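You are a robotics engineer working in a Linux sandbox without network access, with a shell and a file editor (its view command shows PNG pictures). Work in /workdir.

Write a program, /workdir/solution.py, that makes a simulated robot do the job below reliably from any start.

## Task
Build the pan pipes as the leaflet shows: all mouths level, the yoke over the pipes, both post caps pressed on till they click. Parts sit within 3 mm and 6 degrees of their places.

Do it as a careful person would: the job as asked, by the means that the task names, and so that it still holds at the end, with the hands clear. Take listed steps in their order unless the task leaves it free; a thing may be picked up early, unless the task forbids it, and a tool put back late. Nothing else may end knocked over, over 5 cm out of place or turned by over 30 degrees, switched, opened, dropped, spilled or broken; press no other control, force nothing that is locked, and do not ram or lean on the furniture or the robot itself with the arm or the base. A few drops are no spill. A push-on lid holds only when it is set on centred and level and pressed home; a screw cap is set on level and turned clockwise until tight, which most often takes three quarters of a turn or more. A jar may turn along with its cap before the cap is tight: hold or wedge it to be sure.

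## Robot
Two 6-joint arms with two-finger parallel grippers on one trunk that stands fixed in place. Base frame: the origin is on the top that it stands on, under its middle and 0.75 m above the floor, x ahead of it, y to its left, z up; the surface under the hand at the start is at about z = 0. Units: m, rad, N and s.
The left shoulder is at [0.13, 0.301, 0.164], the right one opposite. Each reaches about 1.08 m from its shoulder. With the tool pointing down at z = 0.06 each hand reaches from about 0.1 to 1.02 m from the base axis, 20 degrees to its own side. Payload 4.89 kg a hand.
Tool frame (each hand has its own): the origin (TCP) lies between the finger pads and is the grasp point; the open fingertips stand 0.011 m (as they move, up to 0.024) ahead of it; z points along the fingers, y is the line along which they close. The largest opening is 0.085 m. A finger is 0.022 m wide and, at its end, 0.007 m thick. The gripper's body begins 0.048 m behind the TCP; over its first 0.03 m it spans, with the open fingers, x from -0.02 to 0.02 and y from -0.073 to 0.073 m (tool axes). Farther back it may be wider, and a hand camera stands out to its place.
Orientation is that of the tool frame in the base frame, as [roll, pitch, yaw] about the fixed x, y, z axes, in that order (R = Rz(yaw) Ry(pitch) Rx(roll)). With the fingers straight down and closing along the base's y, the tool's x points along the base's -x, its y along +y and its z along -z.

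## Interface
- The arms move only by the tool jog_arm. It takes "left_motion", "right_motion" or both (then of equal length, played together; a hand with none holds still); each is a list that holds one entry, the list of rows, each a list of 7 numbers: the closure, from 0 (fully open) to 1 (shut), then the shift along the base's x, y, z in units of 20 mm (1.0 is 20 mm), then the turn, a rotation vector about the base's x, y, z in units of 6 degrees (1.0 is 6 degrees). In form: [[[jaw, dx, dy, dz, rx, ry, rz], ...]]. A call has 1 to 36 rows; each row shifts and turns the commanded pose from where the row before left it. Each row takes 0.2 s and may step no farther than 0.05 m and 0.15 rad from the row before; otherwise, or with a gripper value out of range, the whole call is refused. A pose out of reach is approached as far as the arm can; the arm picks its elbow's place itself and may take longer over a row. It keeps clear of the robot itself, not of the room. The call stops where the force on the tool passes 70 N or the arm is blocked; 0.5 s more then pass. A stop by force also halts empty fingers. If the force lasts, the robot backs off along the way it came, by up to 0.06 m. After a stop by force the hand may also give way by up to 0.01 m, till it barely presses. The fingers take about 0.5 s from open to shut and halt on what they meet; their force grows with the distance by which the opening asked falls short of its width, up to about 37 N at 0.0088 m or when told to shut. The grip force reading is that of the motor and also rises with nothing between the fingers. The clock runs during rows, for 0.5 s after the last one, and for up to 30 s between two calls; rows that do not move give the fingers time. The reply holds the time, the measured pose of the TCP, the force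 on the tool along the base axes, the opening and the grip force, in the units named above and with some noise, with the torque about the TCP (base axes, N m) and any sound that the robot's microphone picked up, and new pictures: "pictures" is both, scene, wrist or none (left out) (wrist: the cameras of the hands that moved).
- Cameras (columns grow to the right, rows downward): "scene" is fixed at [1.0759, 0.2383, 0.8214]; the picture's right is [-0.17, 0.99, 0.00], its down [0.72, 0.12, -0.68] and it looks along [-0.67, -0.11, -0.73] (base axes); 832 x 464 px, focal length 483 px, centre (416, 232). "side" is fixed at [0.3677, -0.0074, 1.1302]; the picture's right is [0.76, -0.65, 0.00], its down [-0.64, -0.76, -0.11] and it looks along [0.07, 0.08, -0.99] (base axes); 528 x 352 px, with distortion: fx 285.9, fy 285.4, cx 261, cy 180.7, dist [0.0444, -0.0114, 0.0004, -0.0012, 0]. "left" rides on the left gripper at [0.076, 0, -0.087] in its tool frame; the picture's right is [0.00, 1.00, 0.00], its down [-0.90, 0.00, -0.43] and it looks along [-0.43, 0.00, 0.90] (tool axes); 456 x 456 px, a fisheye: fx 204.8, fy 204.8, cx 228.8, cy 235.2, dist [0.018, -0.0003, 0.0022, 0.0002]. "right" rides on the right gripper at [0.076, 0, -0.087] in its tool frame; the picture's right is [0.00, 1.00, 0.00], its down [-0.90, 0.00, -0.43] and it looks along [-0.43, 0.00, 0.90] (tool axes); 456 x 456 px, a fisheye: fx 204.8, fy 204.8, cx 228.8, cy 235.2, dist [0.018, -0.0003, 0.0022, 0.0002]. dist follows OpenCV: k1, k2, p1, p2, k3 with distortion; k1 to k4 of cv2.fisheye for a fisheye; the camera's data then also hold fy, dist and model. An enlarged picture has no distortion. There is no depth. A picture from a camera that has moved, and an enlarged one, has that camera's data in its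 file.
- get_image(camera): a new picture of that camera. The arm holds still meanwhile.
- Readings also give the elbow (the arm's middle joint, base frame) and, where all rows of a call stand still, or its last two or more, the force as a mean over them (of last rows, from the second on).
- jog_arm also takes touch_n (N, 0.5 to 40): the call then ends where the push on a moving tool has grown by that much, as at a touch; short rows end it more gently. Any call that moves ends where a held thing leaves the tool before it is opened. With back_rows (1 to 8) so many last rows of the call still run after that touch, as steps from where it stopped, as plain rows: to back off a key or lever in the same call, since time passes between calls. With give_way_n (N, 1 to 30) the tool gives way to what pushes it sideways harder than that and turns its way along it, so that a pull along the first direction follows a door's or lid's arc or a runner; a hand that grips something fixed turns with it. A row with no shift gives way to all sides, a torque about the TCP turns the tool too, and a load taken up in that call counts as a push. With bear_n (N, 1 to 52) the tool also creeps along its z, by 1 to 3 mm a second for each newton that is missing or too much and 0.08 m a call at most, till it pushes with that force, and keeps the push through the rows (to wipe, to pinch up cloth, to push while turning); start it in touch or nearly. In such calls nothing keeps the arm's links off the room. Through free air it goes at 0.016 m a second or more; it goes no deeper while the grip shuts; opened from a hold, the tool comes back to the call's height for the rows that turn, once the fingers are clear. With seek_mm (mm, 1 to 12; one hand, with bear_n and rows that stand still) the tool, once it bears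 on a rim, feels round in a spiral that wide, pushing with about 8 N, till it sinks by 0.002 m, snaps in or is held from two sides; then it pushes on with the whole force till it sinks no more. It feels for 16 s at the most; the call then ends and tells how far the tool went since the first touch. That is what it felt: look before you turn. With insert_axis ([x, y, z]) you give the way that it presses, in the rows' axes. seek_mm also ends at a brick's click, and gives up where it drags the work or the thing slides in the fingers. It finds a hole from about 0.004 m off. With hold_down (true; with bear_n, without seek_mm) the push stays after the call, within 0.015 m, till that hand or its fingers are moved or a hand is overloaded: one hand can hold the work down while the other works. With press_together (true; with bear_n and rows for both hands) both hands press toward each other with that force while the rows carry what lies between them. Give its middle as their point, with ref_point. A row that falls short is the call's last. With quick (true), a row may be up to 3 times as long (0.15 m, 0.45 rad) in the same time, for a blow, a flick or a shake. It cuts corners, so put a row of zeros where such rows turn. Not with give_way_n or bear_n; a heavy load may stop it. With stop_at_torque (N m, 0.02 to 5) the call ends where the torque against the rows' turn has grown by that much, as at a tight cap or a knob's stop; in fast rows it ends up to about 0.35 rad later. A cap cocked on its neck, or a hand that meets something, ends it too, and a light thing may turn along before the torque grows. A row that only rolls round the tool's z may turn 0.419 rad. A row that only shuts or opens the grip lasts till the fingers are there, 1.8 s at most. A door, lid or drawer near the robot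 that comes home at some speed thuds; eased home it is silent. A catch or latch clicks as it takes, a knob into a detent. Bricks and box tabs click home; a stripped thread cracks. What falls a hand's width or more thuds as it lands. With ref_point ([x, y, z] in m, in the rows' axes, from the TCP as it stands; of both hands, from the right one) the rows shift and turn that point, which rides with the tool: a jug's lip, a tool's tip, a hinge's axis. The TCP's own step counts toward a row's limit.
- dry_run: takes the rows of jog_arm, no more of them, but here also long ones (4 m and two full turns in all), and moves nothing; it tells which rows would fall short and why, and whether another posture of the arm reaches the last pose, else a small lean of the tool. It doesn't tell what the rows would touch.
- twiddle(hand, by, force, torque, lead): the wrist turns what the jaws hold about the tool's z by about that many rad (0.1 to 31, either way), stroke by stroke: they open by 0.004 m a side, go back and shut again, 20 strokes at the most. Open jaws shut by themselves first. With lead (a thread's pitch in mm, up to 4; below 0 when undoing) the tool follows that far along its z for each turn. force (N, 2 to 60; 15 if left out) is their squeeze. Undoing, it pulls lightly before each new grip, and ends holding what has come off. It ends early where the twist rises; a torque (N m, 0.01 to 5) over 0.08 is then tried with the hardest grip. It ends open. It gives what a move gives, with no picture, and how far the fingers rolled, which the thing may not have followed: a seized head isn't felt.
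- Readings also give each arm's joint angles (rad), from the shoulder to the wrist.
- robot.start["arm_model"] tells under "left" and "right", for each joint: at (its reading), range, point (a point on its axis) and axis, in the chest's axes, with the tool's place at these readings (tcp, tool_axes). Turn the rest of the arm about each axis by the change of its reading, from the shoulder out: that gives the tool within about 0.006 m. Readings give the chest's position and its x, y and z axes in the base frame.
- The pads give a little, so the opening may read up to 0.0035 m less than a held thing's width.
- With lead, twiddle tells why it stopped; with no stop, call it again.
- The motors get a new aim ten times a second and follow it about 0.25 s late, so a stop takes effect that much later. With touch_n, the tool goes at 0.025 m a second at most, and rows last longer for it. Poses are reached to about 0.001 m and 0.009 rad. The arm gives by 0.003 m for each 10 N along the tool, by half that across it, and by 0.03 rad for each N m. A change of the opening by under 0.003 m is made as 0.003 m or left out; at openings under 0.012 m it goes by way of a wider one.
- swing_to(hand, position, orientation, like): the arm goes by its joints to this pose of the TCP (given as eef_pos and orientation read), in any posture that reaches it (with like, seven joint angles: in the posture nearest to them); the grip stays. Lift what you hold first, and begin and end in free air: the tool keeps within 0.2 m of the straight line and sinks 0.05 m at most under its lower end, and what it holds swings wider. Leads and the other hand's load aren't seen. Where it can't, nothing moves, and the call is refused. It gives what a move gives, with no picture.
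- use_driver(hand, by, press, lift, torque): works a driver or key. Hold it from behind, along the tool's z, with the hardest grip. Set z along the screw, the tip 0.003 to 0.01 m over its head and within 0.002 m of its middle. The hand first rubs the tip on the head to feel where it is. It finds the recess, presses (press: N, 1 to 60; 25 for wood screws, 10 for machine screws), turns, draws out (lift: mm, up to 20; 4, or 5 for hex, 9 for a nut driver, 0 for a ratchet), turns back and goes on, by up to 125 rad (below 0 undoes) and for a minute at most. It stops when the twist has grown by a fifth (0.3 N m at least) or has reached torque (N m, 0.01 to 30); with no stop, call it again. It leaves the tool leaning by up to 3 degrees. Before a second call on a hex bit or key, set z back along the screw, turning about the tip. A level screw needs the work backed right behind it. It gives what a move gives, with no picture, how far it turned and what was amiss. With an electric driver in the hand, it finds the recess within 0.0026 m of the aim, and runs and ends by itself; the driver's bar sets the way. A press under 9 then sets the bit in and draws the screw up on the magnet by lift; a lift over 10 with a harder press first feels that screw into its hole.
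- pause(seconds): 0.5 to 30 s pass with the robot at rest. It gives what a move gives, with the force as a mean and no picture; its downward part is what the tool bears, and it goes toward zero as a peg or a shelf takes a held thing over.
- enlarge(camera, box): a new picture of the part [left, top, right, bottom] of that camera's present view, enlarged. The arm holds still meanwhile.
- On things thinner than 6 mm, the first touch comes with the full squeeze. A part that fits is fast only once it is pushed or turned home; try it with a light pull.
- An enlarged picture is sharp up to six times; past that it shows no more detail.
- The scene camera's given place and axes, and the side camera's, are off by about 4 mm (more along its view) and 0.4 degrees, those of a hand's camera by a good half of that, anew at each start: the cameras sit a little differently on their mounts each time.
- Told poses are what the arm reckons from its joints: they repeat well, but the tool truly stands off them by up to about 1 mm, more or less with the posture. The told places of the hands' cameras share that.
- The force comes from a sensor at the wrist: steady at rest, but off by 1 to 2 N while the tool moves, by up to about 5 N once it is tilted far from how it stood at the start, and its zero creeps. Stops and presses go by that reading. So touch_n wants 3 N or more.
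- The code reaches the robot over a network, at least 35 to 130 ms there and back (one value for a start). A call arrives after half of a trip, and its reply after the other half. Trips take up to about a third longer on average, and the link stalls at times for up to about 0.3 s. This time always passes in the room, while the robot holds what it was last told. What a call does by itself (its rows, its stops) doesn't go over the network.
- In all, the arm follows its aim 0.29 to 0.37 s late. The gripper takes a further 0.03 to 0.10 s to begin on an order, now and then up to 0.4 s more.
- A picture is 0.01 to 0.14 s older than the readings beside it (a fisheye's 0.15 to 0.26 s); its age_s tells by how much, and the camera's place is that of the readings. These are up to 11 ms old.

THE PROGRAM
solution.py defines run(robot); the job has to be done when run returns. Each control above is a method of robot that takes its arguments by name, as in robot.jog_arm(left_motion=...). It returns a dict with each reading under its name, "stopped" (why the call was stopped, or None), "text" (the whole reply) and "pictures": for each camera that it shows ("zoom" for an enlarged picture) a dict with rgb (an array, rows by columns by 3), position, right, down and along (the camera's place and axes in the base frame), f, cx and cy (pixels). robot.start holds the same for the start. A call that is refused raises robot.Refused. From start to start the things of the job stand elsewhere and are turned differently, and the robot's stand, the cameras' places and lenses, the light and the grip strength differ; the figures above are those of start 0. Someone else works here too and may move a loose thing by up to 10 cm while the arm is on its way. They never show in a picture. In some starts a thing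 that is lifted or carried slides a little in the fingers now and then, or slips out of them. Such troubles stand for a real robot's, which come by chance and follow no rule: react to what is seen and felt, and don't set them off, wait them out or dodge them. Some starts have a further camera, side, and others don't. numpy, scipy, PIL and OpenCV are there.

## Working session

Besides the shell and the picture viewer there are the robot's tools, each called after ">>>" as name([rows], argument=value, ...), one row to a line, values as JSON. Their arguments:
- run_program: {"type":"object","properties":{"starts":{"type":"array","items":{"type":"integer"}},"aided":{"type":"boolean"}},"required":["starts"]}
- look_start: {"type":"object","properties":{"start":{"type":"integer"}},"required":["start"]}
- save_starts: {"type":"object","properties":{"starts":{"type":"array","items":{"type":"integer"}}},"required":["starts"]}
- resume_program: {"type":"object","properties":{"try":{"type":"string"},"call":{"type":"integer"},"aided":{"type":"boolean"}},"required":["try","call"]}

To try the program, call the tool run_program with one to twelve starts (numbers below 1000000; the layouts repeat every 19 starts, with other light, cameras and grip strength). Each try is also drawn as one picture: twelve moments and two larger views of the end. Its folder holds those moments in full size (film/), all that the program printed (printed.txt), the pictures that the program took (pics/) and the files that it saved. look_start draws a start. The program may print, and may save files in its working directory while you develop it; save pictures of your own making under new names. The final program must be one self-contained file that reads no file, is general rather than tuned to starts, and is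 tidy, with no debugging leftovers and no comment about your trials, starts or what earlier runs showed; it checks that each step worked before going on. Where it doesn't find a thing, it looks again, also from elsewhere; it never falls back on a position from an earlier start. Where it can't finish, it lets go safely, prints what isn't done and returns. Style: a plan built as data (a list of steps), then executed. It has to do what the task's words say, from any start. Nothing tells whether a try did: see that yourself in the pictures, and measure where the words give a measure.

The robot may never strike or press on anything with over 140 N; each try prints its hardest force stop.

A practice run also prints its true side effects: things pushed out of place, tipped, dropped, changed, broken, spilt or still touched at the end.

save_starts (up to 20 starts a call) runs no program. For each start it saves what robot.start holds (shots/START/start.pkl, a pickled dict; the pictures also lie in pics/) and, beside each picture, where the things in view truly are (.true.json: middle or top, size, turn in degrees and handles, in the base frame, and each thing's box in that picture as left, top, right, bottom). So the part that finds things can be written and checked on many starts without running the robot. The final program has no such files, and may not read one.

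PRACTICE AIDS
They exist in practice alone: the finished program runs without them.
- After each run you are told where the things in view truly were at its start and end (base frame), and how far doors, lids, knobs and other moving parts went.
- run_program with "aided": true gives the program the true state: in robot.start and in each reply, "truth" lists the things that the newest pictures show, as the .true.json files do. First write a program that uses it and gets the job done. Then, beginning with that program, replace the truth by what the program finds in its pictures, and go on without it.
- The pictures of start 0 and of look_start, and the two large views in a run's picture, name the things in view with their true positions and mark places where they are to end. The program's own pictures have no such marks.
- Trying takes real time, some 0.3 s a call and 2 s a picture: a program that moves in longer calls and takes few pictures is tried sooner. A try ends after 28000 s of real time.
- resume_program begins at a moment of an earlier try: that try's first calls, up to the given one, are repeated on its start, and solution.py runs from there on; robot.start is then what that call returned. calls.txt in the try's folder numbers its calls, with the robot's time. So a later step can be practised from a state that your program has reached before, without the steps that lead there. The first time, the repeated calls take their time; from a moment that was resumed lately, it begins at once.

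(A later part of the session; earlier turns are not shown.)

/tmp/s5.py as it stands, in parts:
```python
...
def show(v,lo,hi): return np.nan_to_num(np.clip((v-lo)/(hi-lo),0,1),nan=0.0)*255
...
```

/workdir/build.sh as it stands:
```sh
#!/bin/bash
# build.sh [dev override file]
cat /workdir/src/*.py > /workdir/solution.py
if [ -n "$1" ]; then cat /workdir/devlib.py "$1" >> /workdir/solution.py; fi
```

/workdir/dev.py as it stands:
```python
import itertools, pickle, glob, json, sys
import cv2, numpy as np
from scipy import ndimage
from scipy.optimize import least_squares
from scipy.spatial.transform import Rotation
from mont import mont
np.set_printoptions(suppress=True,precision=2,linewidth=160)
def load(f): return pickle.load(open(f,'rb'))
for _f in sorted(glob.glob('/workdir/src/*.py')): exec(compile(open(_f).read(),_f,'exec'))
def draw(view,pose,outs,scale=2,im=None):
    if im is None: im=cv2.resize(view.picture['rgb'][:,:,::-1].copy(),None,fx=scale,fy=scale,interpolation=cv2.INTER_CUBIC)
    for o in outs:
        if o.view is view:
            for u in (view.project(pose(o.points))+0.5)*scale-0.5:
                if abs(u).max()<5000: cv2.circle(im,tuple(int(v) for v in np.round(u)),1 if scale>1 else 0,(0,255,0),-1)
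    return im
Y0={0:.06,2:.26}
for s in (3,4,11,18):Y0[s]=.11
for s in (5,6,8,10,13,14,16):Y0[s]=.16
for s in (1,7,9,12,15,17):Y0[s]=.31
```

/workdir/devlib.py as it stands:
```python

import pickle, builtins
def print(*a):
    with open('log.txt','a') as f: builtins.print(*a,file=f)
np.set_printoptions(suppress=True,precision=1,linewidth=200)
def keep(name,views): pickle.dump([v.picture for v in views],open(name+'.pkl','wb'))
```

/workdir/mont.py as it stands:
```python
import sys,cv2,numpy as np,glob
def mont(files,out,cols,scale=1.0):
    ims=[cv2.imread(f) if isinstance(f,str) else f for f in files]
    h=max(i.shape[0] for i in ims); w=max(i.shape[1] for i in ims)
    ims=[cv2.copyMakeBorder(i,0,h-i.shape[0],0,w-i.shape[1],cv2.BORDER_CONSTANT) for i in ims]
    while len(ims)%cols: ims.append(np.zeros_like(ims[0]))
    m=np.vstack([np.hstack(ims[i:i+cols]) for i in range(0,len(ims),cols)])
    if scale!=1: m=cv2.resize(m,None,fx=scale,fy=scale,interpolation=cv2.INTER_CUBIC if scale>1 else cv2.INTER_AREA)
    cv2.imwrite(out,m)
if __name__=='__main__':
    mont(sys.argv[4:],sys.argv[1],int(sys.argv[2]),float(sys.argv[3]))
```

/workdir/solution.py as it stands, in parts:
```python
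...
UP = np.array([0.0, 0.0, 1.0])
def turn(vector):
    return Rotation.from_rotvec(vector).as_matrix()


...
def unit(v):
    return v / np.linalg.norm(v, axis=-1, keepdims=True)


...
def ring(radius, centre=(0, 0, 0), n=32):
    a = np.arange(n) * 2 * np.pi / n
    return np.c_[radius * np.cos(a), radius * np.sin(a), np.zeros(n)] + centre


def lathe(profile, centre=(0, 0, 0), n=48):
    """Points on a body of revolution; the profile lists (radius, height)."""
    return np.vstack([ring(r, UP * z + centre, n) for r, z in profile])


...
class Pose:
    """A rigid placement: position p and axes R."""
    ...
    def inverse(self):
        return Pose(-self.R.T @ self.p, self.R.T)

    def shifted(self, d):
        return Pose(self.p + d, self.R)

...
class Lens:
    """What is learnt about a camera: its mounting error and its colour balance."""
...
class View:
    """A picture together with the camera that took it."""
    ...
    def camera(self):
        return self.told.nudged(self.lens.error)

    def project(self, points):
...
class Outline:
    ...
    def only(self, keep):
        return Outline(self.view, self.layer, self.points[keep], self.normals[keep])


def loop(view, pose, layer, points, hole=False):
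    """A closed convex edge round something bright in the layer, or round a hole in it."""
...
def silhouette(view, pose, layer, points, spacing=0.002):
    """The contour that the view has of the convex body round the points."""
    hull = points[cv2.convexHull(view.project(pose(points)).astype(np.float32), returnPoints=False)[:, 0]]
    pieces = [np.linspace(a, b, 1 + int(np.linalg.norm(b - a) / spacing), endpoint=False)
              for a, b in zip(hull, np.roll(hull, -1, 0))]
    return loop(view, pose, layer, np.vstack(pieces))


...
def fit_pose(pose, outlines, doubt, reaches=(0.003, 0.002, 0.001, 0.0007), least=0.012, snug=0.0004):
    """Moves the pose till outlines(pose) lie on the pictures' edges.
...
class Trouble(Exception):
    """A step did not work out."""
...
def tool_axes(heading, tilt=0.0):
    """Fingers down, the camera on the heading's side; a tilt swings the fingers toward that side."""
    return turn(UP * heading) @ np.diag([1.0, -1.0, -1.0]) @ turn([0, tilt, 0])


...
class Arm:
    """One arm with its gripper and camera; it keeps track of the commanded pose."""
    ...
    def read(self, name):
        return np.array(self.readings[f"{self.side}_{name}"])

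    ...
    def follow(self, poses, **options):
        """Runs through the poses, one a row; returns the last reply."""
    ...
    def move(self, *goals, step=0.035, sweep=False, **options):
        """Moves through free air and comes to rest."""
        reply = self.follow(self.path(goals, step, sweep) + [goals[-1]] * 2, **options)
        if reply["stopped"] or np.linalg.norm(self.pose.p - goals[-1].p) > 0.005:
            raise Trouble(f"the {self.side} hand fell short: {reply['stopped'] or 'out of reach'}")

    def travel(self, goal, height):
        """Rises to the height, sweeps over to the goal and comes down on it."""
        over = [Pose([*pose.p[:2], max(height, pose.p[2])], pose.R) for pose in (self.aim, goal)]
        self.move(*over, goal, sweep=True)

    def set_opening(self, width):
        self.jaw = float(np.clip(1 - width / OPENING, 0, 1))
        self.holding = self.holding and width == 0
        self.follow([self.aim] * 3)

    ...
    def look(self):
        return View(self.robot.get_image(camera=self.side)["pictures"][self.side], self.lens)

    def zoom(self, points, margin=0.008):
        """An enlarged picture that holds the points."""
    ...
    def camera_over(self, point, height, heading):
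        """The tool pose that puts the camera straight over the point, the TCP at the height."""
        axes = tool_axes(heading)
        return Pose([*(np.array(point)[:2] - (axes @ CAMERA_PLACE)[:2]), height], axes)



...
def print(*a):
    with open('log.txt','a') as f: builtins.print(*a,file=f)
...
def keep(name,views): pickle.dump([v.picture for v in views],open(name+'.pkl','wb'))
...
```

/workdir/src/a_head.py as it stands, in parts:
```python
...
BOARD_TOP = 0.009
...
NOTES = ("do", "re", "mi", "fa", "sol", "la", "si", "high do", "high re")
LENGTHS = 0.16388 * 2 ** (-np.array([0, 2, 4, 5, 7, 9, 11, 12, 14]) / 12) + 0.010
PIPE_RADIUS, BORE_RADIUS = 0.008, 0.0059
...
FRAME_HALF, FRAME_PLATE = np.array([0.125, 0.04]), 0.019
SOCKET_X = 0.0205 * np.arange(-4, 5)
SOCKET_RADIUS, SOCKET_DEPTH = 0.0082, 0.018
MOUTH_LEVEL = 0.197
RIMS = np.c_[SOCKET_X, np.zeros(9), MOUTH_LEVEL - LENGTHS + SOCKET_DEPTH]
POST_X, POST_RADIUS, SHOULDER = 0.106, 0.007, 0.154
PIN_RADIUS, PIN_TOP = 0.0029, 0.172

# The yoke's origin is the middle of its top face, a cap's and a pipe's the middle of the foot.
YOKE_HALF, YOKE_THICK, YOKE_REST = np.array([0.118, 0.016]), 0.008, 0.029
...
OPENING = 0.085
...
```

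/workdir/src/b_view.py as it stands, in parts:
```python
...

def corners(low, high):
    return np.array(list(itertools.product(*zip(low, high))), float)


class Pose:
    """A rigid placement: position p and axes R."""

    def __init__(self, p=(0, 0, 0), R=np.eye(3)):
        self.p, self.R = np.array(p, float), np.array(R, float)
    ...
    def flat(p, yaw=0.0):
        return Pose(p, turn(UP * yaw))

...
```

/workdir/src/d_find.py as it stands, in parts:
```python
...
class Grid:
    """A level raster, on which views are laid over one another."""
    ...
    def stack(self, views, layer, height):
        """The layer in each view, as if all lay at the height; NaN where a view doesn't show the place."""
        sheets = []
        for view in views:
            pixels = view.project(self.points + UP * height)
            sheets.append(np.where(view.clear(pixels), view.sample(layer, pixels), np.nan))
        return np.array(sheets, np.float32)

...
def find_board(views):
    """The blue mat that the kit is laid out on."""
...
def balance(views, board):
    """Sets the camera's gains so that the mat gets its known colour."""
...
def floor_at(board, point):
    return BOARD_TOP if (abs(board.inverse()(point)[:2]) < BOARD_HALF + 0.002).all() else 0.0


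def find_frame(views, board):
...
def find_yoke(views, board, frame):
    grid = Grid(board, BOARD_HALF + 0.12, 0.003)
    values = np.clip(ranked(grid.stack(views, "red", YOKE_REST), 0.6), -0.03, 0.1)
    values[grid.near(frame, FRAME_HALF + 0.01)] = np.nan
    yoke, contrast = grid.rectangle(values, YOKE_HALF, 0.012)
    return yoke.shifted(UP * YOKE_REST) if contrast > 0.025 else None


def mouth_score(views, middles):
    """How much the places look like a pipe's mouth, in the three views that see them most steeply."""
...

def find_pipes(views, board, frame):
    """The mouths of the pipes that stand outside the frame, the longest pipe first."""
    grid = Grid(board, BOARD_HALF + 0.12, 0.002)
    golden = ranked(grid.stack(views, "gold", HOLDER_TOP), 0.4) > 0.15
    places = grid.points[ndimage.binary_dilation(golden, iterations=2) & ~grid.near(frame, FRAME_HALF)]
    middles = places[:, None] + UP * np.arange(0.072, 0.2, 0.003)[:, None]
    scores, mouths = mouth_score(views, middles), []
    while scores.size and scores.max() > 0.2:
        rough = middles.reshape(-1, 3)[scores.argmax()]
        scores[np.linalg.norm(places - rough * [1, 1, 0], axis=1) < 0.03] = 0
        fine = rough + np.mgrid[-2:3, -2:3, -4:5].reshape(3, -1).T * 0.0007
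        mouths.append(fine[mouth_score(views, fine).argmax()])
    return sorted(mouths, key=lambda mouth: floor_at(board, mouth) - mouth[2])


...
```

View /workdir/v/t.png

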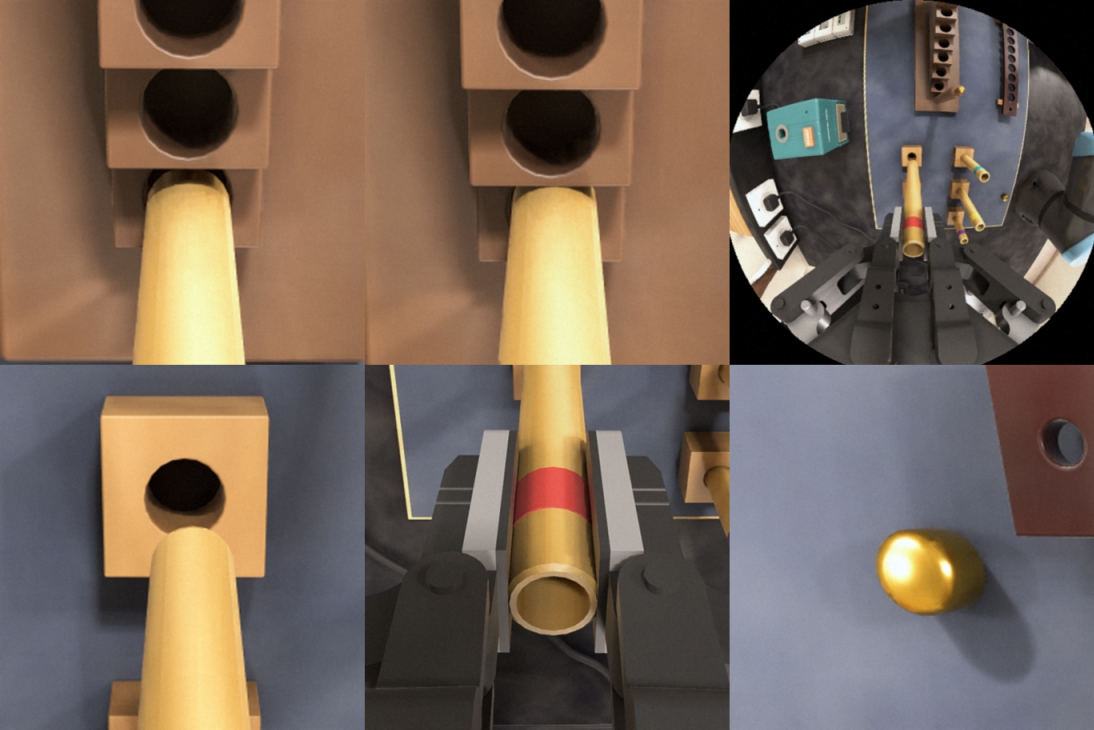

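```bash
cd /workdir && python3 - <<'E'
s=open('/workdir/src/a_head.py').read()
s=s.replace("SOCKET_X = 0.0205 * np.arange(-4, 5)\n","PITCH, STEP_HALF = 0.0205, 0.014\nSOCKET_X = PITCH * np.arange(-4, 5)\n")
s=s.replace("# The yoke's origin is the middle of its top face, a cap's and a pipe's the middle of the foot.","# A part's origin is the middle of its top; its z points up.")
open('/workdir/src/a_head.py','w').write(s)
E
cat > src/e_parts.py <<'E'
# ---------------------------------------------------------------- the parts' shapes

def block(low, high, spacing=0.005):
    """Points that fill a box."""
    axes = [np.linspace(a, b, 2 + int(abs(b - a) / spacing)) for a, b in zip(low, high)]
    return np.stack(np.meshgrid(*axes), -1).reshape(-1, 3)


def column(radius, low, high, centre=(0, 0, 0)):
    return lathe([(radius, z) for z in np.linspace(low, high, 2 + int((high - low) / 0.005))], centre, 12)


def frame_body():
    steps = [block((x - PITCH / 2, -STEP_HALF, 0), (x + PITCH / 2, STEP_HALF, z)) for x, _, z in RIMS]
    posts = [column(POST_RADIUS, 0, PIN_TOP, (x, 0, 0)) for x in (-POST_X, POST_X)]
    return np.vstack([block((*-FRAME_HALF, 0), (*FRAME_HALF, FRAME_PLATE)), *steps, *posts])


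def over_steps(points, eye):
    """Which points of the frame no higher step hides from the eye (frame axes)."""
    rays = points[:, None] + np.linspace(0.002, 0.12, 60)[:, None] * unit(eye - points)[:, None]
    step = np.round(rays[..., 0] / PITCH).astype(int) + 4
    inside = (step >= 0) & (step < 9) & (abs(rays[..., 1]) < STEP_HALF + 0.001)
    return ~(inside & (rays[..., 2] < RIMS[np.clip(step, 0, 8), 2] + 0.001)).any(1)


def socket_outlines(view, frame, index):
    """A socket's dark patch: its floor as far as the rim lets it show."""
    eye, middle = frame.inverse()(view.camera.p), RIMS[index]
    rim, floor = (loop(view, frame, "light", ring(SOCKET_RADIUS, middle - UP * depth), hole=True)
                  for depth in (0, SOCKET_DEPTH))
    outlines = []
    for outline, other in ((rim, middle - UP * SOCKET_DEPTH), (floor, middle)):
        rays = eye - outline.points
        crossing = outline.points + rays * ((other[2] - outline.points[:, 2]) / rays[:, 2])[:, None]
        at_rim = outline.points if outline is rim else crossing
        within = np.linalg.norm(crossing - other, axis=1) < SOCKET_RADIUS - 0.0003
        outlines.append(outline.only(within & over_steps(at_rim, eye)))
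    return outlines


def pin_outline(view, frame, end):
    pin = lathe([(PIN_RADIUS, SHOULDER + 0.001), (PIN_RADIUS, PIN_TOP - 0.0005)], (end * POST_X, 0, 0), 24)
    return silhouette(view, frame, "yellow", pin, 0.001)


def mouth_outline(view, pose):
    return loop(view, pose, "light", ring(BORE_RADIUS), hole=True)


class Pipe:
    WIDTH, GAPE, GRIP_DEPTH = 2 * PIPE_RADIUS, 0.038, 0.012

    def __init__(self, index, pose):
        self.index, self.pose, self.name = index, pose, f"{NOTES[index]} pipe"
        self.height = LENGTHS[index]
        self.foot = -UP * self.height
        self.body = column(PIPE_RADIUS, -self.height, 0)

    def foot_outline(self, view, pose):
        tube = lathe([(PIPE_RADIUS - 0.001, -self.height), (PIPE_RADIUS, 0.001 - self.height), (PIPE_RADIUS, 0)])
        outline = silhouette(view, pose, "yellow", tube)
        return outline.only(outline.points[:, 2] < 0.04 - self.height)


def hand_boxes(gape):
    """Boxes (low, high) round the hand, in tool axes, for fingers that stand so far apart."""
    half = gape / 2
    fingers = [((-0.011, s * half, -0.016), (0.011, s * (half + 0.008), 0.023)) for s in (-1, 1)]
    links = [((-0.014, s * half, -0.048), (0.014, s * (half + 0.030), -0.014)) for s in (-1, 1)]
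    rest = [((-0.02, -0.066, -0.085), (0.02, 0.066, -0.04)), ((-0.038, -0.038, -0.2), (0.038, 0.038, -0.07)),
            ((-0.054, -0.025, -0.118), (0.097, 0.025, -0.08)), ((-0.07, -0.07, -0.3), (0.07, 0.07, -0.19))]
    return [(np.minimum(a, b), np.maximum(a, b)) for a, b in fingers + links + rest]


def clearance(tool, gape, obstacles):
    points = tool.inverse()(obstacles)
    return min(np.linalg.norm(np.maximum(np.maximum(low - points, points - high), 0), axis=1).min()
               for low, high in hand_boxes(gape))


E
cat > src/f_job.py <<'E'
# ---------------------------------------------------------------- the job

SAFE_HEIGHT = 0.26
TWIST = 0.06 * np.array([1, 2, 1, 0, -1, -2, -1, 0])


class Job:
    """What is known of the room, and the steps that build the pan pipes."""

    def __init__(self, robot):
        self.robot, readings = robot, dict(robot.start)
        self.arms = [Arm(robot, side, readings) for side in ("left", "right")]
        self.arm = self.board = self.frame = self.yoke = None
        self.pipes, self.fixtures = [], []

    # -- getting to know the room

    def locate_board(self):
        views = [View(picture, Lens()) for picture in self.robot.start["pictures"].values()]
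        self.board = find_board(views)
        for arm in self.arms:
            if self.board is None:
                arm.travel(Pose((0.42, 0.7 * arm.base[1], 0.40), tool_axes(np.pi)), 0.40)
                views.append(arm.look())
                self.board = find_board(views[-2:])
        if self.board is None:
            raise Trouble("the board with the kit is not to be seen")
        self.arm, idle = sorted(self.arms, key=lambda arm: np.linalg.norm(arm.base - self.board.p))
        idle.travel(Pose(idle.base + (0.36, 0.3 * idle.base[1], 0.38), tool_axes(np.pi)), 0.38)

    def survey(self, shift=0.0):
        """Pictures of the whole board from a zigzag of stations."""
        stations = [self.board((x + shift, 0, 0)) + (0.065 if k % 2 else -0.025, 0, 0)
                    for k, x in enumerate(np.linspace(-0.36, 0.36, 5))]
        if np.linalg.norm(stations[0] - self.arm.pose.p) > np.linalg.norm(stations[-1] - self.arm.pose.p):
            stations.reverse()
        views = []
        for station in stations:
            self.arm.travel(self.arm.camera_over(station, 0.28, np.pi), 0.28)
            views.append(self.arm.look())
        return views

    def locate_kit(self):
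        views = self.survey()
        balance(views, self.board)
        self.frame = find_frame(views, self.board)
        if self.frame is None:
            raise Trouble("the frame is not to be seen")
        mouths = find_pipes(views, self.board, self.frame)
        if len(mouths) != len(LENGTHS):
            raise Trouble(f"{len(mouths)} pipes are to be seen")
        self.calibrate(mouths[0], floor_at(self.board, mouths[0]) + LENGTHS[0])
        self.frame = find_frame(views, self.board)
        mouths = find_pipes(views, self.board, self.frame)
        print("mouths", np.array(mouths).T * 1000, (np.array(mouths)[:, 2] - LENGTHS - BOARD_TOP) * 1000)
        self.pipes = [Pipe(i, Pose([*m[:2], floor_at(self.board, m) + LENGTHS[i]])) for i, m in enumerate(mouths)]
        self.yoke = find_yoke(views, self.board, self.frame)
        keep("survey", views)

    def spot_mouth(self, view, guess, reach):
        """Where the view shows a pipe's mouth near the guess and at its height; None if it doesn't."""
        places = Grid(Pose(guess), (reach, reach), 0.001).points.reshape(-1, 3) + UP * guess[2]
        scores = mouth_score([view], places)
        pose, share = fit_pose(Pose(places[scores.argmax()]), lambda pose: [mouth_outline(view, pose)],
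                               [0.005, 0.005, 0, 0, 0, 0])
        print("  spot", (pose.p - guess) * 1000, round(scores.max(), 2), round(share, 2))
        return pose.p if scores.max() > 0.15 and share > 0.6 else None

    def calibrate(self, mouth, height):
        """Learns how the camera sits on the hand, by looking at one pipe's mouth from many sides."""
        arm, lens = self.arm, self.arm.lens
        mouth, sights = np.array([*mouth[:2], height]), []

        def solve():
            def misses(x):
                lens.error = x[:6]
                spread = [(view.project([*x[6:], height]) - pixel) / view.focal * np.linalg.norm(view.told.p - mouth)
                          for view, pixel in sights]
                return np.r_[np.concatenate(spread) / 0.0003, x[:3] / 0.004, x[3:6] / 0.005]

            fit = least_squares(misses, np.r_[lens.error, mouth[:2]], x_scale=0.001, loss="soft_l1", f_scale=2.0)
            mouth[:2] = fit.x[6:]
            return np.abs(misses(fit.x)[:-6]) * 0.0003

        for heading, rise, ahead, aside in ((180, 0.06, 0.04, 0), (180, 0.16, 0.07, 0.06), (90, 0.16, 0, -0.06),
                                            (90, 0.05, 0.08, 0), (180, 0.05, 0, -0.04), (270, 0.17, 0.08, -0.06),
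                                            (270, 0.16, 0, 0.05), (270, 0.05, 0.08, 0.04), (270, 0.05, 0, 0)):
            axes = tool_axes(np.radians(heading))
            goal = Pose(mouth + UP * rise - axes @ (ahead, aside, 0), axes)
            if arm.solve(goal) is None:
                continue
            arm.travel(goal, height + 0.05)
            view = arm.zoom(mouth, 0.03)
            seen = self.spot_mouth(view, mouth, 0.02)
            if seen is not None:
                sights.append((view, view.project(seen)))
                misses = solve()
        keep("calib", [v for v, _ in sights])
        print("calib", len(sights), lens.error * 1000, misses * 1000, mouth * 1000)
        if len(sights) < 6 or np.median(misses) > 0.0005:
            raise Trouble("the camera could not be calibrated")

    def measure_frame(self):
        arm, views = self.arm, []
        heading = self.frame.yaw % (2 * np.pi)
        for end, aside in ((-1, 0.04), (-1, -0.04), (1, -0.04), (1, 0.04)):
            arm.travel(arm.camera_over(self.frame((0.07 * end, aside, 0)), SAFE_HEIGHT, heading), SAFE_HEIGHT)
            views.append((end, arm.zoom(self.frame([(end * POST_X, 0, PIN_TOP), RIMS[4 + 4 * end], RIMS[4 + end]]), 0.016)))

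        def outlines(frame):
            return [outline for end, view in views
                    for outline in [pin_outline(view, frame, end)]
                    + [o for i in range(1, 5) for o in socket_outlines(view, frame, 4 + end * i)]]

        keep("frame", [v for _, v in views])
        frame, share = fit_pose(self.frame, outlines, [0.01, 0.01, 0, 0, 0, 0.05], (0.005, 0.004, 0.003, 0.002, 0.001, 0.0007))
        print("frame", frame.p * 1000, np.degrees(frame.yaw) * 100, round(share, 2))
        if share < 0.5:
            raise Trouble("the frame could not be measured")
        self.frame = frame

    # -- pipes

    def held_pipe(self, pipe, grip, sockets=False):
        """Measures the pipe in the fingers; returns its pose in tool axes."""
        arm = self.arm
        pose = arm.pose * grip
        wanted = [pose(pipe.foot), pose(pipe.foot + UP * 0.03)]
        if sockets:
            wanted += list(self.frame(RIMS[pipe.index:pipe.index + 3]))
        top, bottom = arm.zoom(pose.p, 0.016), arm.zoom(wanted, 0.02)
        fitted, share = fit_pose(pose, lambda p: [mouth_outline(top, p), pipe.foot_outline(bottom, p)],
                                 [0.003, 0.003, 0.003, 0.03, 0.03, 0], (0.005, 0.003, 0.002, 0.001, 0.0007))
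        new = arm.pose.inverse() * fitted
        self.count = getattr(self, "count", 0) + 1
        keep(f"held{self.count}", [top, bottom])
        print(" held", self.count, new.p * 1000, new(pipe.foot) * 1000, round(share, 2), arm.width)
        if sockets:
            def outlines(frame):
                return [o for i in range(pipe.index + 1, 9) for o in socket_outlines(bottom, frame, i)] + [pin_outline(bottom, frame, 1)]
            frame, share = fit_pose(self.frame, outlines, [0.001, 0.001, 0, 0, 0, 0], (0.002, 0.001, 0.0007))
            print("  frame", (frame.p - self.frame.p) * 1000, round(share, 2))
        return new

    def fit_pipe(self, index):
        arm, pipe = self.arm, self.pipes[index]
        axes = tool_axes(self.frame.yaw % (2 * np.pi))
        arm.jaw = 1 - pipe.GAPE / OPENING
        arm.travel(Pose(pipe.pose.p + UP * 0.04, axes), SAFE_HEIGHT)
        seen = self.spot_mouth(arm.zoom(pipe.pose.p, 0.03), pipe.pose.p, 0.02)
        if seen is None:
            raise Trouble(f"the {pipe.name} is not where it was")
        pipe.pose = Pose(seen)
        arm.move(Pose(seen + UP * 0.04, axes), Pose(seen - UP * pipe.GRIP_DEPTH, axes))
        seen = self.spot_mouth(arm.zoom(pipe.pose.p, 0.02), pipe.pose.p, 0.01)
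        if seen is None:
            raise Trouble(f"the {pipe.name} is not where it was")
        arm.set_opening(0)
        if abs(arm.width - pipe.WIDTH) > 0.003:
            raise Trouble(f"the {pipe.name} is not in the fingers")
        arm.holding = True
        grip = arm.pose.inverse() * Pose(seen)
        upright = (arm.pose * grip).R

        def tool_for(foot):
            """The tool pose that stands the pipe upright with its foot there."""
            lean = grip.R[:, 2]
            axis = np.cross(axes @ lean, UP)
            return Pose(foot - turn(axis) @ axes @ grip(pipe.foot), turn(axis) @ axes)

        rim = self.frame(RIMS[index])
        arm.travel(tool_for(rim * [1, 1, 0] + UP * (MOUTH_LEVEL + 0.012)), MOUTH_LEVEL + pipe.height)
        grip = self.held_pipe(pipe, grip)
        for attempt in range(5):
            arm.move(tool_for(rim * [1, 1, 0] + UP * (arm.pose * grip)(pipe.foot)[2]), tool_for(rim + UP * 0.006), step=0.02)
            grip = self.held_pipe(pipe, grip, True)
            goal = tool_for(rim + UP * 0.001)
            arm.move(goal.shifted(arm.aim.p - arm.pose.p - UP * (arm.aim.p - arm.pose.p)[2]))
            foot = (arm.pose * grip)(pipe.foot)
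            print(" before", (foot - rim) * 1000)
            start = arm.aim
            reply = arm.follow([Pose(start.p, start.R @ turn(UP * a)) for a in np.tile(TWIST, 3)], bear_n=4)
            foot = (arm.pose * grip)(pipe.foot)
            print(" after", (foot - rim) * 1000, reply["stopped"], arm.read("contact_force"))
            if foot[2] - rim[2] < 0.002 - SOCKET_DEPTH:
                break
        else:
            raise Trouble(f"the {pipe.name} did not go in")
        arm.set_opening(0.03)
        arm.move(arm.aim.shifted(UP * 0.055))
        pipe.pose = Pose(rim * [1, 1, 0] + UP * MOUTH_LEVEL)
        self.spot_mouth(arm.zoom(pipe.pose.p, 0.02), pipe.pose.p, 0.008)


E
mkdir -p dev && cat > dev/t1.py <<'E'
def run(robot):
    import traceback
    job=Job(robot)
    try:
        job.locate_board(); job.locate_kit(); job.measure_frame()
        for i in range(9):
            print("PIPE",i); job.fit_pipe(i)
    except Exception:
        print(traceback.format_exc())
E
./build.sh dev/t1.py && python3 -c "import ast;ast.parse(open('solution.py').read())"
```

```text
(no output)
```

>>> run_program(starts=[0,12])

```text
start 0: the program ran to its end; ended at 20 s after 11 calls; force stops 0; side effects: none; picture: runs/011_start0/film.png
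truly, at the start (base frame, m): do pipe middle [0.405, 0.27, 0.096], turned -90.0 degrees; re pipe middle [0.305, -0.15, 0.087], turned -90.0 degrees; mi pipe middle [0.305, 0.34, 0.079], turned -90.0 degrees; fa pipe middle [0.405, -0.22, 0.075], turned -90.0 degrees; sol pipe middle [0.305, 0.27, 0.069], turned -90.0 degrees; la pipe middle [0.305, -0.29, 0.063], turned -90.0 degrees; si pipe middle [0.305, 0.41, 0.057], turned -90.0 degrees; high do pipe middle [0.405, -0.15, 0.055], turned -90.0 degrees; high re pipe middle [0.405, 0.34, 0.051], turned -90.0 degrees; pipe yoke middle [0.215, 0.06, 0.025], turned -90.0 degrees; post cap middle [0.371, 0.419, 0.017], turned 10.0 degrees; post cap middle [0.173, 0.074, 0.017], turned 159.0 degrees; electric pencil sharpener start key middle [0.555, 0.212, 0.112], slid to -0.0 (shut 0.0, open 0.003); battery charger middle [0.578, -0.03, 0.014], turned -90.0 degrees; battery charger plug middle [0.745, -0.1, 0.075], turned -90.0 degrees; electric pencil sharpener middle [0.59, 0.2, 0.055], turned -90.0 degrees
truly, at the end (base frame, m): do pipe middle [0.405, 0.27, 0.096], turned -90.0 degrees; re pipe middle [0.305, -0.15, 0.087], turned -90.0 degrees; mi pipe middle [0.305, 0.34, 0.079], turned -90.0 degrees; fa pipe middle [0.405, -0.22, 0.075], turned -90.0 degrees; sol pipe middle [0.305, 0.27, 0.069], turned -90.0 degrees; la pipe middle [0.305, -0.29, 0.063], turned -90.0 degrees; si pipe middle [0.305, 0.41, 0.057], turned -90.0 degrees; high do pipe middle [0.405, -0.15, 0.055], turned -90.0 degrees; high re pipe middle [0.405, 0.34, 0.051], turned -90.0 degrees; pipe yoke middle [0.215, 0.06, 0.025], turned -90.0 degrees; post cap middle [0.371, 0.419, 0.017], turned 10.0 degrees; post cap middle [0.173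, 0.074, 0.017], turned 159.0 degrees; label printer battery cover middle [0.351, -0.405, 0.032], turned to 0.0 degrees (shut 0.0, open 115.0); label printer letter q key middle [0.285, -0.382, 0.026], slid to -0.0 (shut 0.0, open 0.003); label printer letter w key middle [0.285, -0.399, 0.026], slid to -0.0 (shut 0.0, open 0.003); label printer letter a key middle [0.267, -0.387, 0.026], slid to -0.0 (shut 0.0, open 0.003)
truly, parts that move: electric pencil sharpener start key slides from 0 (shut) to 3 (open) mm: -0 at the start, -0 to -0 on the way, -0 at the end; bar lamp arm turns from 0 (shut) to 50 (open) degrees: -0 at the start, -0 to -0 on the way, -0 at the end; desk stapler lever turns from 0 (shut) to 20 (open) degrees: -0 at the start, -0 to -0 on the way, -0 at the end; label printer letter p key slides from 0 (shut) to 3 (open) mm: -0 at the start, -0 to -0 on the way, -0 at the end; electric pencil sharpener shavings drawer slides from 0 (shut) to 70 (open) mm: 0 at the start, 0 to 0 on the way, 0 at the end; label printer battery cover turns from 0 (shut) to 115 (open) degrees: 0 at the start, 0 to 0 on the way, 0 at the end; label printer letter q key slides from 0 (shut) to 3 (open) mm: -0 at the start, -0 to -0 on the way, -0 at the end; label printer letter w key slides from 0 (shut) to 3 (open) mm: -0 at the start, -0 to -0 on the way, -0 at the end

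start 12: the program ran to its end; ended at 53 s after 29 calls; force stops 0; side effects: none; picture: runs/011_start12/film.png
truly, at the start (base frame, m): do pipe middle [0.405, 0.52, 0.096], turned -90.0 degrees; re pipe middle [0.305, 0.1, 0.087], turned -90.0 degrees; mi pipe middle [0.305, 0.59, 0.079], turned -90.0 degrees; fa pipe middle [0.405, 0.03, 0.075], turned -90.0 degrees; sol pipe middle [0.305, 0.52, 0.069], turned -90.0 degrees; la pipe middle [0.305, -0.04, 0.063], turned -90.0 degrees; si pipe middle [0.305, 0.66, 0.057], turned -90.0 degrees; high do pipe middle [0.405, 0.1, 0.055], turned -90.0 degrees; high re pipe middle [0.405, 0.59, 0.051], turned -90.0 degrees; pipe yoke middle [0.215, 0.31, 0.025], turned -90.0 degrees; post cap middle [0.147, 0.316, 0.008], turned -9.0 degrees; post cap middle [0.379, 0.149, 0.017], turned -76.0 degrees; electric pencil sharpener start key middle [0.555, 0.462, 0.112], slid to -0.0 (shut 0.0, open 0.003); label printer battery cover middle [0.351, -0.155, 0.032], turned to 0.0 degrees (shut 0.0, open 115.0); label printer letter q key middle [0.285, -0.132, 0.026], slid to -0.0 (shut 0.0, open 0.003); electric pencil sharpener middle [0.59, 0.45, 0.055], turned -90.0 degrees
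truly, at the end (base frame, m): do pipe middle [0.405, 0.52, 0.096], turned -90.0 degrees; re pipe middle [0.305, 0.1, 0.087], turned -90.0 degrees; mi pipe middle [0.305, 0.59, 0.079], turned -90.0 degrees; fa pipe middle [0.405, 0.03, 0.075], turned -90.0 degrees; sol pipe middle [0.305, 0.52, 0.069], turned -90.0 degrees; la pipe middle [0.305, -0.04, 0.063], turned -90.0 degrees; si pipe middle [0.305, 0.66, 0.057], turned -90.0 degrees; high do pipe middle [0.405, 0.1, 0.055], turned -90.0 degrees; high re pipe middle [0.405, 0.59, 0.051], turned -90.0 degrees; pipe yoke middle [0.215, 0.31, 0.025], turned -90.0 degrees; post cap middle [0.147, 0.316, 0.008], turned -9.0 degrees; post cap middle [0.379, 0.149, 0.017], turned -76.0 degrees; electric pencil sharpener start key middle [0.555, 0.462, 0.112], slid to -0.0 (shut 0.0, open 0.003); electric pencil sharpener middle [0.59, 0.45, 0.055], turned -90.0 degrees; electric pencil sharpener shavings drawer middle [0.579, 0.45, 0.019], slid to 0.0 (shut 0.0, open 0.07); pan pipe frame middle [0.36, 0.31, 0.09], turned -90.0 degrees
truly, parts that move: electric pencil sharpener start key slides from 0 (shut) to 3 (open) mm: -0 at the start, -0 to -0 on the way, -0 at the end; label printer battery cover turns from 0 (shut) to 115 (open) degrees: 0 at the start, 0 to 0 on the way, 0 at the end; label printer letter q key slides from 0 (shut) to 3 (open) mm: -0 at the start, -0 to -0 on the way, -0 at the end; desk stapler lever turns from 0 (shut) to 20 (open) degrees: -0 at the start, -0 to -0 on the way, -0 at the end; card terminal one key slides from 0 (shut) to 3 (open) mm: -0 at the start, -0 to -0 on the way, -0 at the end; card terminal two key slides from 0 (shut) to 3 (open) mm: -0 at the start, -0 to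 -0 on the way, -0 at the end; electric pencil sharpener shavings drawer slides from 0 (shut) to 70 (open) mm: 0 at the start, 0 to 0 on the way, 0 at the end; label printer letter w key slides from 0 (shut) to 3 (open) mm: -0 at the start, -0 to -0 on the way, -0 at the end
```

```bash
cd /workdir && tail -n 30 runs/011_start0/log.txt runs/011_start12/log.txt | cut -c1-220; tail -n 4 runs/011_start0/calls.txt | cut -c1-400
```

```text
==> runs/011_start0/log.txt <==
Traceback (most recent call last):
  File "solution.py", line 880, in run
    job.locate_board(); job.locate_kit(); job.measure_frame()
                        ~~~~~~~~~~~~~~^^
  File "solution.py", line 726, in locate_kit
    raise Trouble(f"{len(mouths)} pipes are to be seen")
<run_path>.Trouble: 10 pipes are to be seen


==> runs/011_start12/log.txt <==
  spot [-0.4  0.2  0. ] 0.79 0.59
  spot [ 0.8 -1.3  0. ] 0.81 1.0
  spot [ 0.4 -6.3  0. ] 0.75 1.0
  spot [-2.5 -2.5  0. ] 0.77 0.5
  spot [-4.   4.2  0. ] 0.73 0.53
  spot [-5.5  4.9  0. ] 0.79 0.91
  spot [-0.1  0.1  0. ] 0.8 1.0
  spot [0.1 0.1 0. ] 0.76 1.0
  spot [ 0.  -0.5  0. ] 0.78 1.0
calib 6 [-3.4 -2.  -8.7  1.8 -3.1  2.2] [0.  0.1 0.1 0.1 0.1 0.  0.1 0.1 0.  0.1 0.  0.2] [404.7 519.7 182.9]
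Traceback (most recent call last):
  File "solution.py", line 880, in run
    job.locate_board(); job.locate_kit(); job.measure_frame()
                        ~~~~~~~~~~~~~~^^
  File "solution.py", line 730, in locate_kit
    print("mouths", np.array(mouths).T * 1000, (np.array(mouths)[:, 2] - LENGTHS - BOARD_TOP) * 1000)
                                                ~~~~~~~~~~~~~~~~~~~~~~~^~~~~~~~~
ValueError: operands could not be broadcast together with shapes (10,) (9,) 

8 17.4 s jog_arm
9 17.4 s get_image
10 20.3 s jog_arm
11 20.4 s get_image
```

```bash
cd /workdir && python3 - <<'E'
s=open('/workdir/src/d_find.py').read()
s=s.replace('''def find_pipes(views, board, frame):
    """The mouths of the pipes that stand outside the frame, the longest pipe first."""''','''def find_pipes(views, board, frame, most):
    """The mouths of the pipes that stand outside the frame, the longest pipe first."""''')
s=s.replace("while scores.size and scores.max() > 0.2:","while len(mouths) < most and scores.size and scores.max() > 0.2:")
s=s.replace("        mouths.append(fine[mouth_score(views, fine).argmax()])\n","        mouths.append(fine[mouth_score(views, fine).argmax()])\n        print('mouth', mouths[-1] * 1000, round(mouth_score(views, fine).max(), 2), round(scores.max(), 2))\n")
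open('/workdir/src/d_find.py','w').write(s)
s=open('/workdir/src/f_job.py').read()
s=s.replace("find_pipes(views, self.board, self.frame)","find_pipes(views, self.board, self.frame, len(LENGTHS))")
s=s.replace('''                               [0.005, 0.005, 0, 0, 0, 0])
        print("  spot", (pose.p - guess) * 1000, round(scores.max(), 2), round(share, 2))
        return pose.p if scores.max() > 0.15 and share > 0.6 else None
''','''                               [0.006, 0.006, 0.006, 0, 0, 0])
        seen = at_height(view.camera.p, pose.p, guess[2])
        print("  spot", (seen - guess) * 1000, round((pose.p - guess)[2] * 1000, 1), round(scores.max(), 2), round(share, 2))
        return seen if scores.max() > 0.15 and share > 0.6 else None
''')
s=s.replace('''        views = self.survey()
        balance''','''        views = self.survey()
        keep("survey", views)
        balance''').replace('''self.board, self.frame)
        keep("survey", views)
''','''self.board, self.frame)
''')
open('/workdir/src/f_job.py','w').write(s)
s=open('/workdir/src/b_view.py').read()
s=s.replace('''def corners(low, high):
    return np.array(list(itertools.product(*zip(low, high))), float)
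''','''def corners(low, high):
    return np.array(list(itertools.product(*zip(low, high))), float)


def at_height(eye, points, height):
    """Where the rays from the eye through the points pass the height."""
    return eye + (points - eye) * (height - eye[2]) / (points - eye)[..., 2:]
''')
open('/workdir/src/b_view.py','w').write(s)
s=open('/workdir/src/e_parts.py').read()
s=s.replace('''        rays = eye - outline.points
        crossing = outline.points + rays * ((other[2] - outline.points[:, 2]) / rays[:, 2])[:, None]
''','''        crossing = at_height(eye, outline.points, other[2])
''')
open('/workdir/src/e_parts.py','w').write(s)
E
./build.sh dev/t1.py
```

```text
(no output)
```

>>> run_program(starts=[12])

```text
start 12: the program ran to its end; ended at 69 s after 41 calls; force stops 0; side effects: none; picture: runs/012_start12/film.png
truly, at the start (base frame, m): do pipe middle [0.405, 0.52, 0.096], turned -90.0 degrees; re pipe middle [0.305, 0.1, 0.087], turned -90.0 degrees; mi pipe middle [0.305, 0.59, 0.079], turned -90.0 degrees; fa pipe middle [0.405, 0.03, 0.075], turned -90.0 degrees; sol pipe middle [0.305, 0.52, 0.069], turned -90.0 degrees; la pipe middle [0.305, -0.04, 0.063], turned -90.0 degrees; si pipe middle [0.305, 0.66, 0.057], turned -90.0 degrees; high do pipe middle [0.405, 0.1, 0.055], turned -90.0 degrees; high re pipe middle [0.405, 0.59, 0.051], turned -90.0 degrees; pipe yoke middle [0.215, 0.31, 0.025], turned -90.0 degrees; post cap middle [0.147, 0.316, 0.008], turned -9.0 degrees; post cap middle [0.379, 0.149, 0.017], turned -76.0 degrees; electric pencil sharpener start key middle [0.555, 0.462, 0.112], slid to -0.0 (shut 0.0, open 0.003); label printer battery cover middle [0.351, -0.155, 0.032], turned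 to 0.0 degrees (shut 0.0, open 115.0); label printer letter q key middle [0.285, -0.132, 0.026], slid to -0.0 (shut 0.0, open 0.003); electric pencil sharpener middle [0.59, 0.45, 0.055], turned -90.0 degrees
truly, at the end (base frame, m): do pipe middle [0.405, 0.52, 0.096], turned -90.0 degrees; re pipe middle [0.305, 0.1, 0.087], turned -90.0 degrees; mi pipe middle [0.305, 0.59, 0.079], turned -90.0 degrees; fa pipe middle [0.405, 0.03, 0.075], turned -90.0 degrees; sol pipe middle [0.305, 0.52, 0.069], turned -90.0 degrees; la pipe middle [0.305, -0.04, 0.063], turned -90.0 degrees; si pipe middle [0.305, 0.66, 0.057], turned -90.0 degrees; high do pipe middle [0.405, 0.1, 0.055], turned -90.0 degrees; high re pipe middle [0.405, 0.59, 0.051], turned -90.0 degrees; pipe yoke middle [0.215, 0.31, 0.025], turned -90.0 degrees; post cap middle [0.147, 0.316, 0.008], turned -9.0 degrees; post cap middle [0.379, 0.149, 0.017], turned -76.0 degrees; electric pencil sharpener start key middle [0.555, 0.462, 0.112], slid to -0.0 (shut 0.0, open 0.003); electric pencil sharpener middle [0.59, 0.45, 0.055], turned -90.0 degrees; electric pencil sharpener shavings drawer middle [0.579, 0.45, 0.019], slid to 0.0 (shut 0.0, open 0.07); pan pipe frame middle [0.36, 0.31, 0.09], turned -90.0 degrees
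truly, parts that move: electric pencil sharpener start key slides from 0 (shut) to 3 (open) mm: -0 at the start, -0 to -0 on the way, -0 at the end; label printer battery cover turns from 0 (shut) to 115 (open) degrees: 0 at the start, 0 to 0 on the way, 0 at the end; label printer letter q key slides from 0 (shut) to 3 (open) mm: -0 at the start, -0 to -0 on the way, -0 at the end; desk stapler lever turns from 0 (shut) to 20 (open) degrees: -0 at the start, -0 to -0 on the way, -0 at the end; card terminal one key slides from 0 (shut) to 3 (open) mm: -0 at the start, -0 to -0 on the way, -0 at the end; card terminal two key slides from 0 (shut) to 3 (open) mm: -0 at the start, -0 to -0 on the way, -0 at the end; electric pencil sharpener shavings drawer slides from 0 (shut) to 70 (open) mm: 0 at the start, 0 to 0 on the way, 0 at the end; label printer letter w key slides from 0 (shut) to 3 (open) mm: -0 at the start, -0 to -0 on the way, -0 at the end
```

```bash
cd /workdir && cat runs/012_start12/log.txt | cut -c1-200
```

```text
mouth [409.3 523.3 175.4] 0.49 0.41
mouth [310.7 592.7 141. ] 0.42 0.39
mouth [310.  662.7  97.6] 0.39 0.39
mouth [410.  104.   92.3] 0.39 0.36
mouth [310.7 523.3 119.3] 0.38 0.33
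mouth [410.  593.4  83.3] 0.35 0.32
mouth [310.7 103.3 155.3] 0.34 0.28
mouth [310.7 -35.3 108.7] 0.29 0.24
mouth [410.7  34.  132.7] 0.26 0.16
  spot [-0.7  0.2  0. ] -8.0 0.79 1.0
  spot [ 1.5 -1.5  0. ] -7.5 0.81 1.0
  spot [ 0.4 -9.  -0. ] -3.2 0.74 1.0
  spot [-1.3 -0.3  0. ] -3.0 0.78 1.0
  spot [-0.2  0.2  0. ] -1.3 0.76 1.0
  spot [0.3 0.1 0. ] -1.7 0.77 1.0
  spot [0.  0.2 0. ] -1.5 0.79 1.0
  spot [-0.2  0.4  0. ] -1.3 0.76 1.0
  spot [ 0.1 -0.2  0. ] -0.9 0.77 1.0
calib 9 [-3.4 -1.7 -8.6  2.7 -3.   1.9] [0.  0.1 0.  0.1 0.2 0.2 0.  0.1 0.  0.1 0.2 0.  0.  0.1 0.1 0.2 0.1 0.1] [404.7 519.8 182.9]
mouth [404.  519.4 182.3] 0.5 0.42
mouth [304.7 589.3 147.7] 0.44 0.39
mouth [404. 100.  99.] 0.39 0.39
mouth [304.  658.7 105. ] 0.41 0.38
mouth [304.7 520.  126.7] 0.39 0.33
mouth [404.7 588.7  90.2] 0.36 0.31
mouth [304.6  99.3 162. ] 0.33 0.28
mouth [304.7 -39.3 115.4] 0.29 0.26
mouth [404.   30.  140.3] 0.26 0.25
mouths [[404.  304.6 304.7 404.  304.7 304.7 304.  404.  404.7]
 [519.4  99.3 589.3  30.  520.  -39.3 658.7 100.  588.7]
 [182.3 162.  147.7 140.3 126.7 115.4 105.   99.   90.2]] [-0.6 -3.  -1.4 -1.5 -1.7 -1.  -0.8 -1.9 -1.8]
frame [359.5 309.8   0. ] -9000.279403130018 0.78
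PIPE 0
  spot [ 0.6 -0.   0. ] -1.2 0.77 1.0
  spot [-2.  -1.1  0. ] -0.0 0.66 0.19
Traceback (most recent call last):
  File "solution.py", line 888, in run
    print("PIPE",i); job.fit_pipe(i)
                     ~~~~~~~~~~~~^^^
  File "solution.py", line 838, in fit_pipe
    raise Trouble(f"the {pipe.name} is not where it was")
<run_path>.Trouble: the do pipe is not where it was
```

```bash
cd /workdir && ls runs/012_start12/pics | tail -6; cat > /tmp/s6.py <<'E'
exec(open('/workdir/dev.py').read())
L=Lens(); L.error=np.array([-3.4,-1.7,-8.6,2.7,-3,1.9])/1000
views=[View(p,L) for p in load('runs/012_start12/survey.pkl')]
b=Pose.flat((.325,.31,0),-np.pi/2); balance(views,b); f=Pose.flat((.36,.31,0),-np.pi/2)
find_pipes(views,b,f,12)
L=Lens(); views=[View(p,L) for p in load('runs/010_start0/survey.pkl')[1:]]
b=Pose.flat((.325,.06,0),-np.pi/2); balance(views,b); f=Pose.flat((.36,.06,0),-np.pi/2)
find_pipes(views,b,f,12)
E
python3 /tmp/s6.py | tail -n +8; python3 mont.py v/t.png 4 0.7 $(ls runs/012_start12/pics/*zoom.png | tail -8)
```

```text
046_zoom.json
046_zoom.png
048_zoom.json
048_zoom.png
051_zoom.json
051_zoom.png
mouth [304.3 -39.3 116.1] 0.32 0.27
mouth [404.4  29.3 139.6] 0.28 0.24
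mouth [307.7 560.   78. ] 0.24 0.16
mouth [ 307.  -148.7  157.6] 0.5 0.44
mouth [ 405.  -149.3   93. ] 0.45 0.36
mouth [306.3 411.3  99.7] 0.38 0.36
mouth [405.7 270.7 177. ] 0.36 0.34
mouth [306.3 272.  120. ] 0.36 0.33
mouth [ 305.  -288.6  108.7] 0.35 0.33
mouth [ 404.3 -219.3  135. ] 0.37 0.29
mouth [306.3 342.  141.7] 0.3 0.28
mouth [405.7 340.   85.6] 0.29 0.17
```

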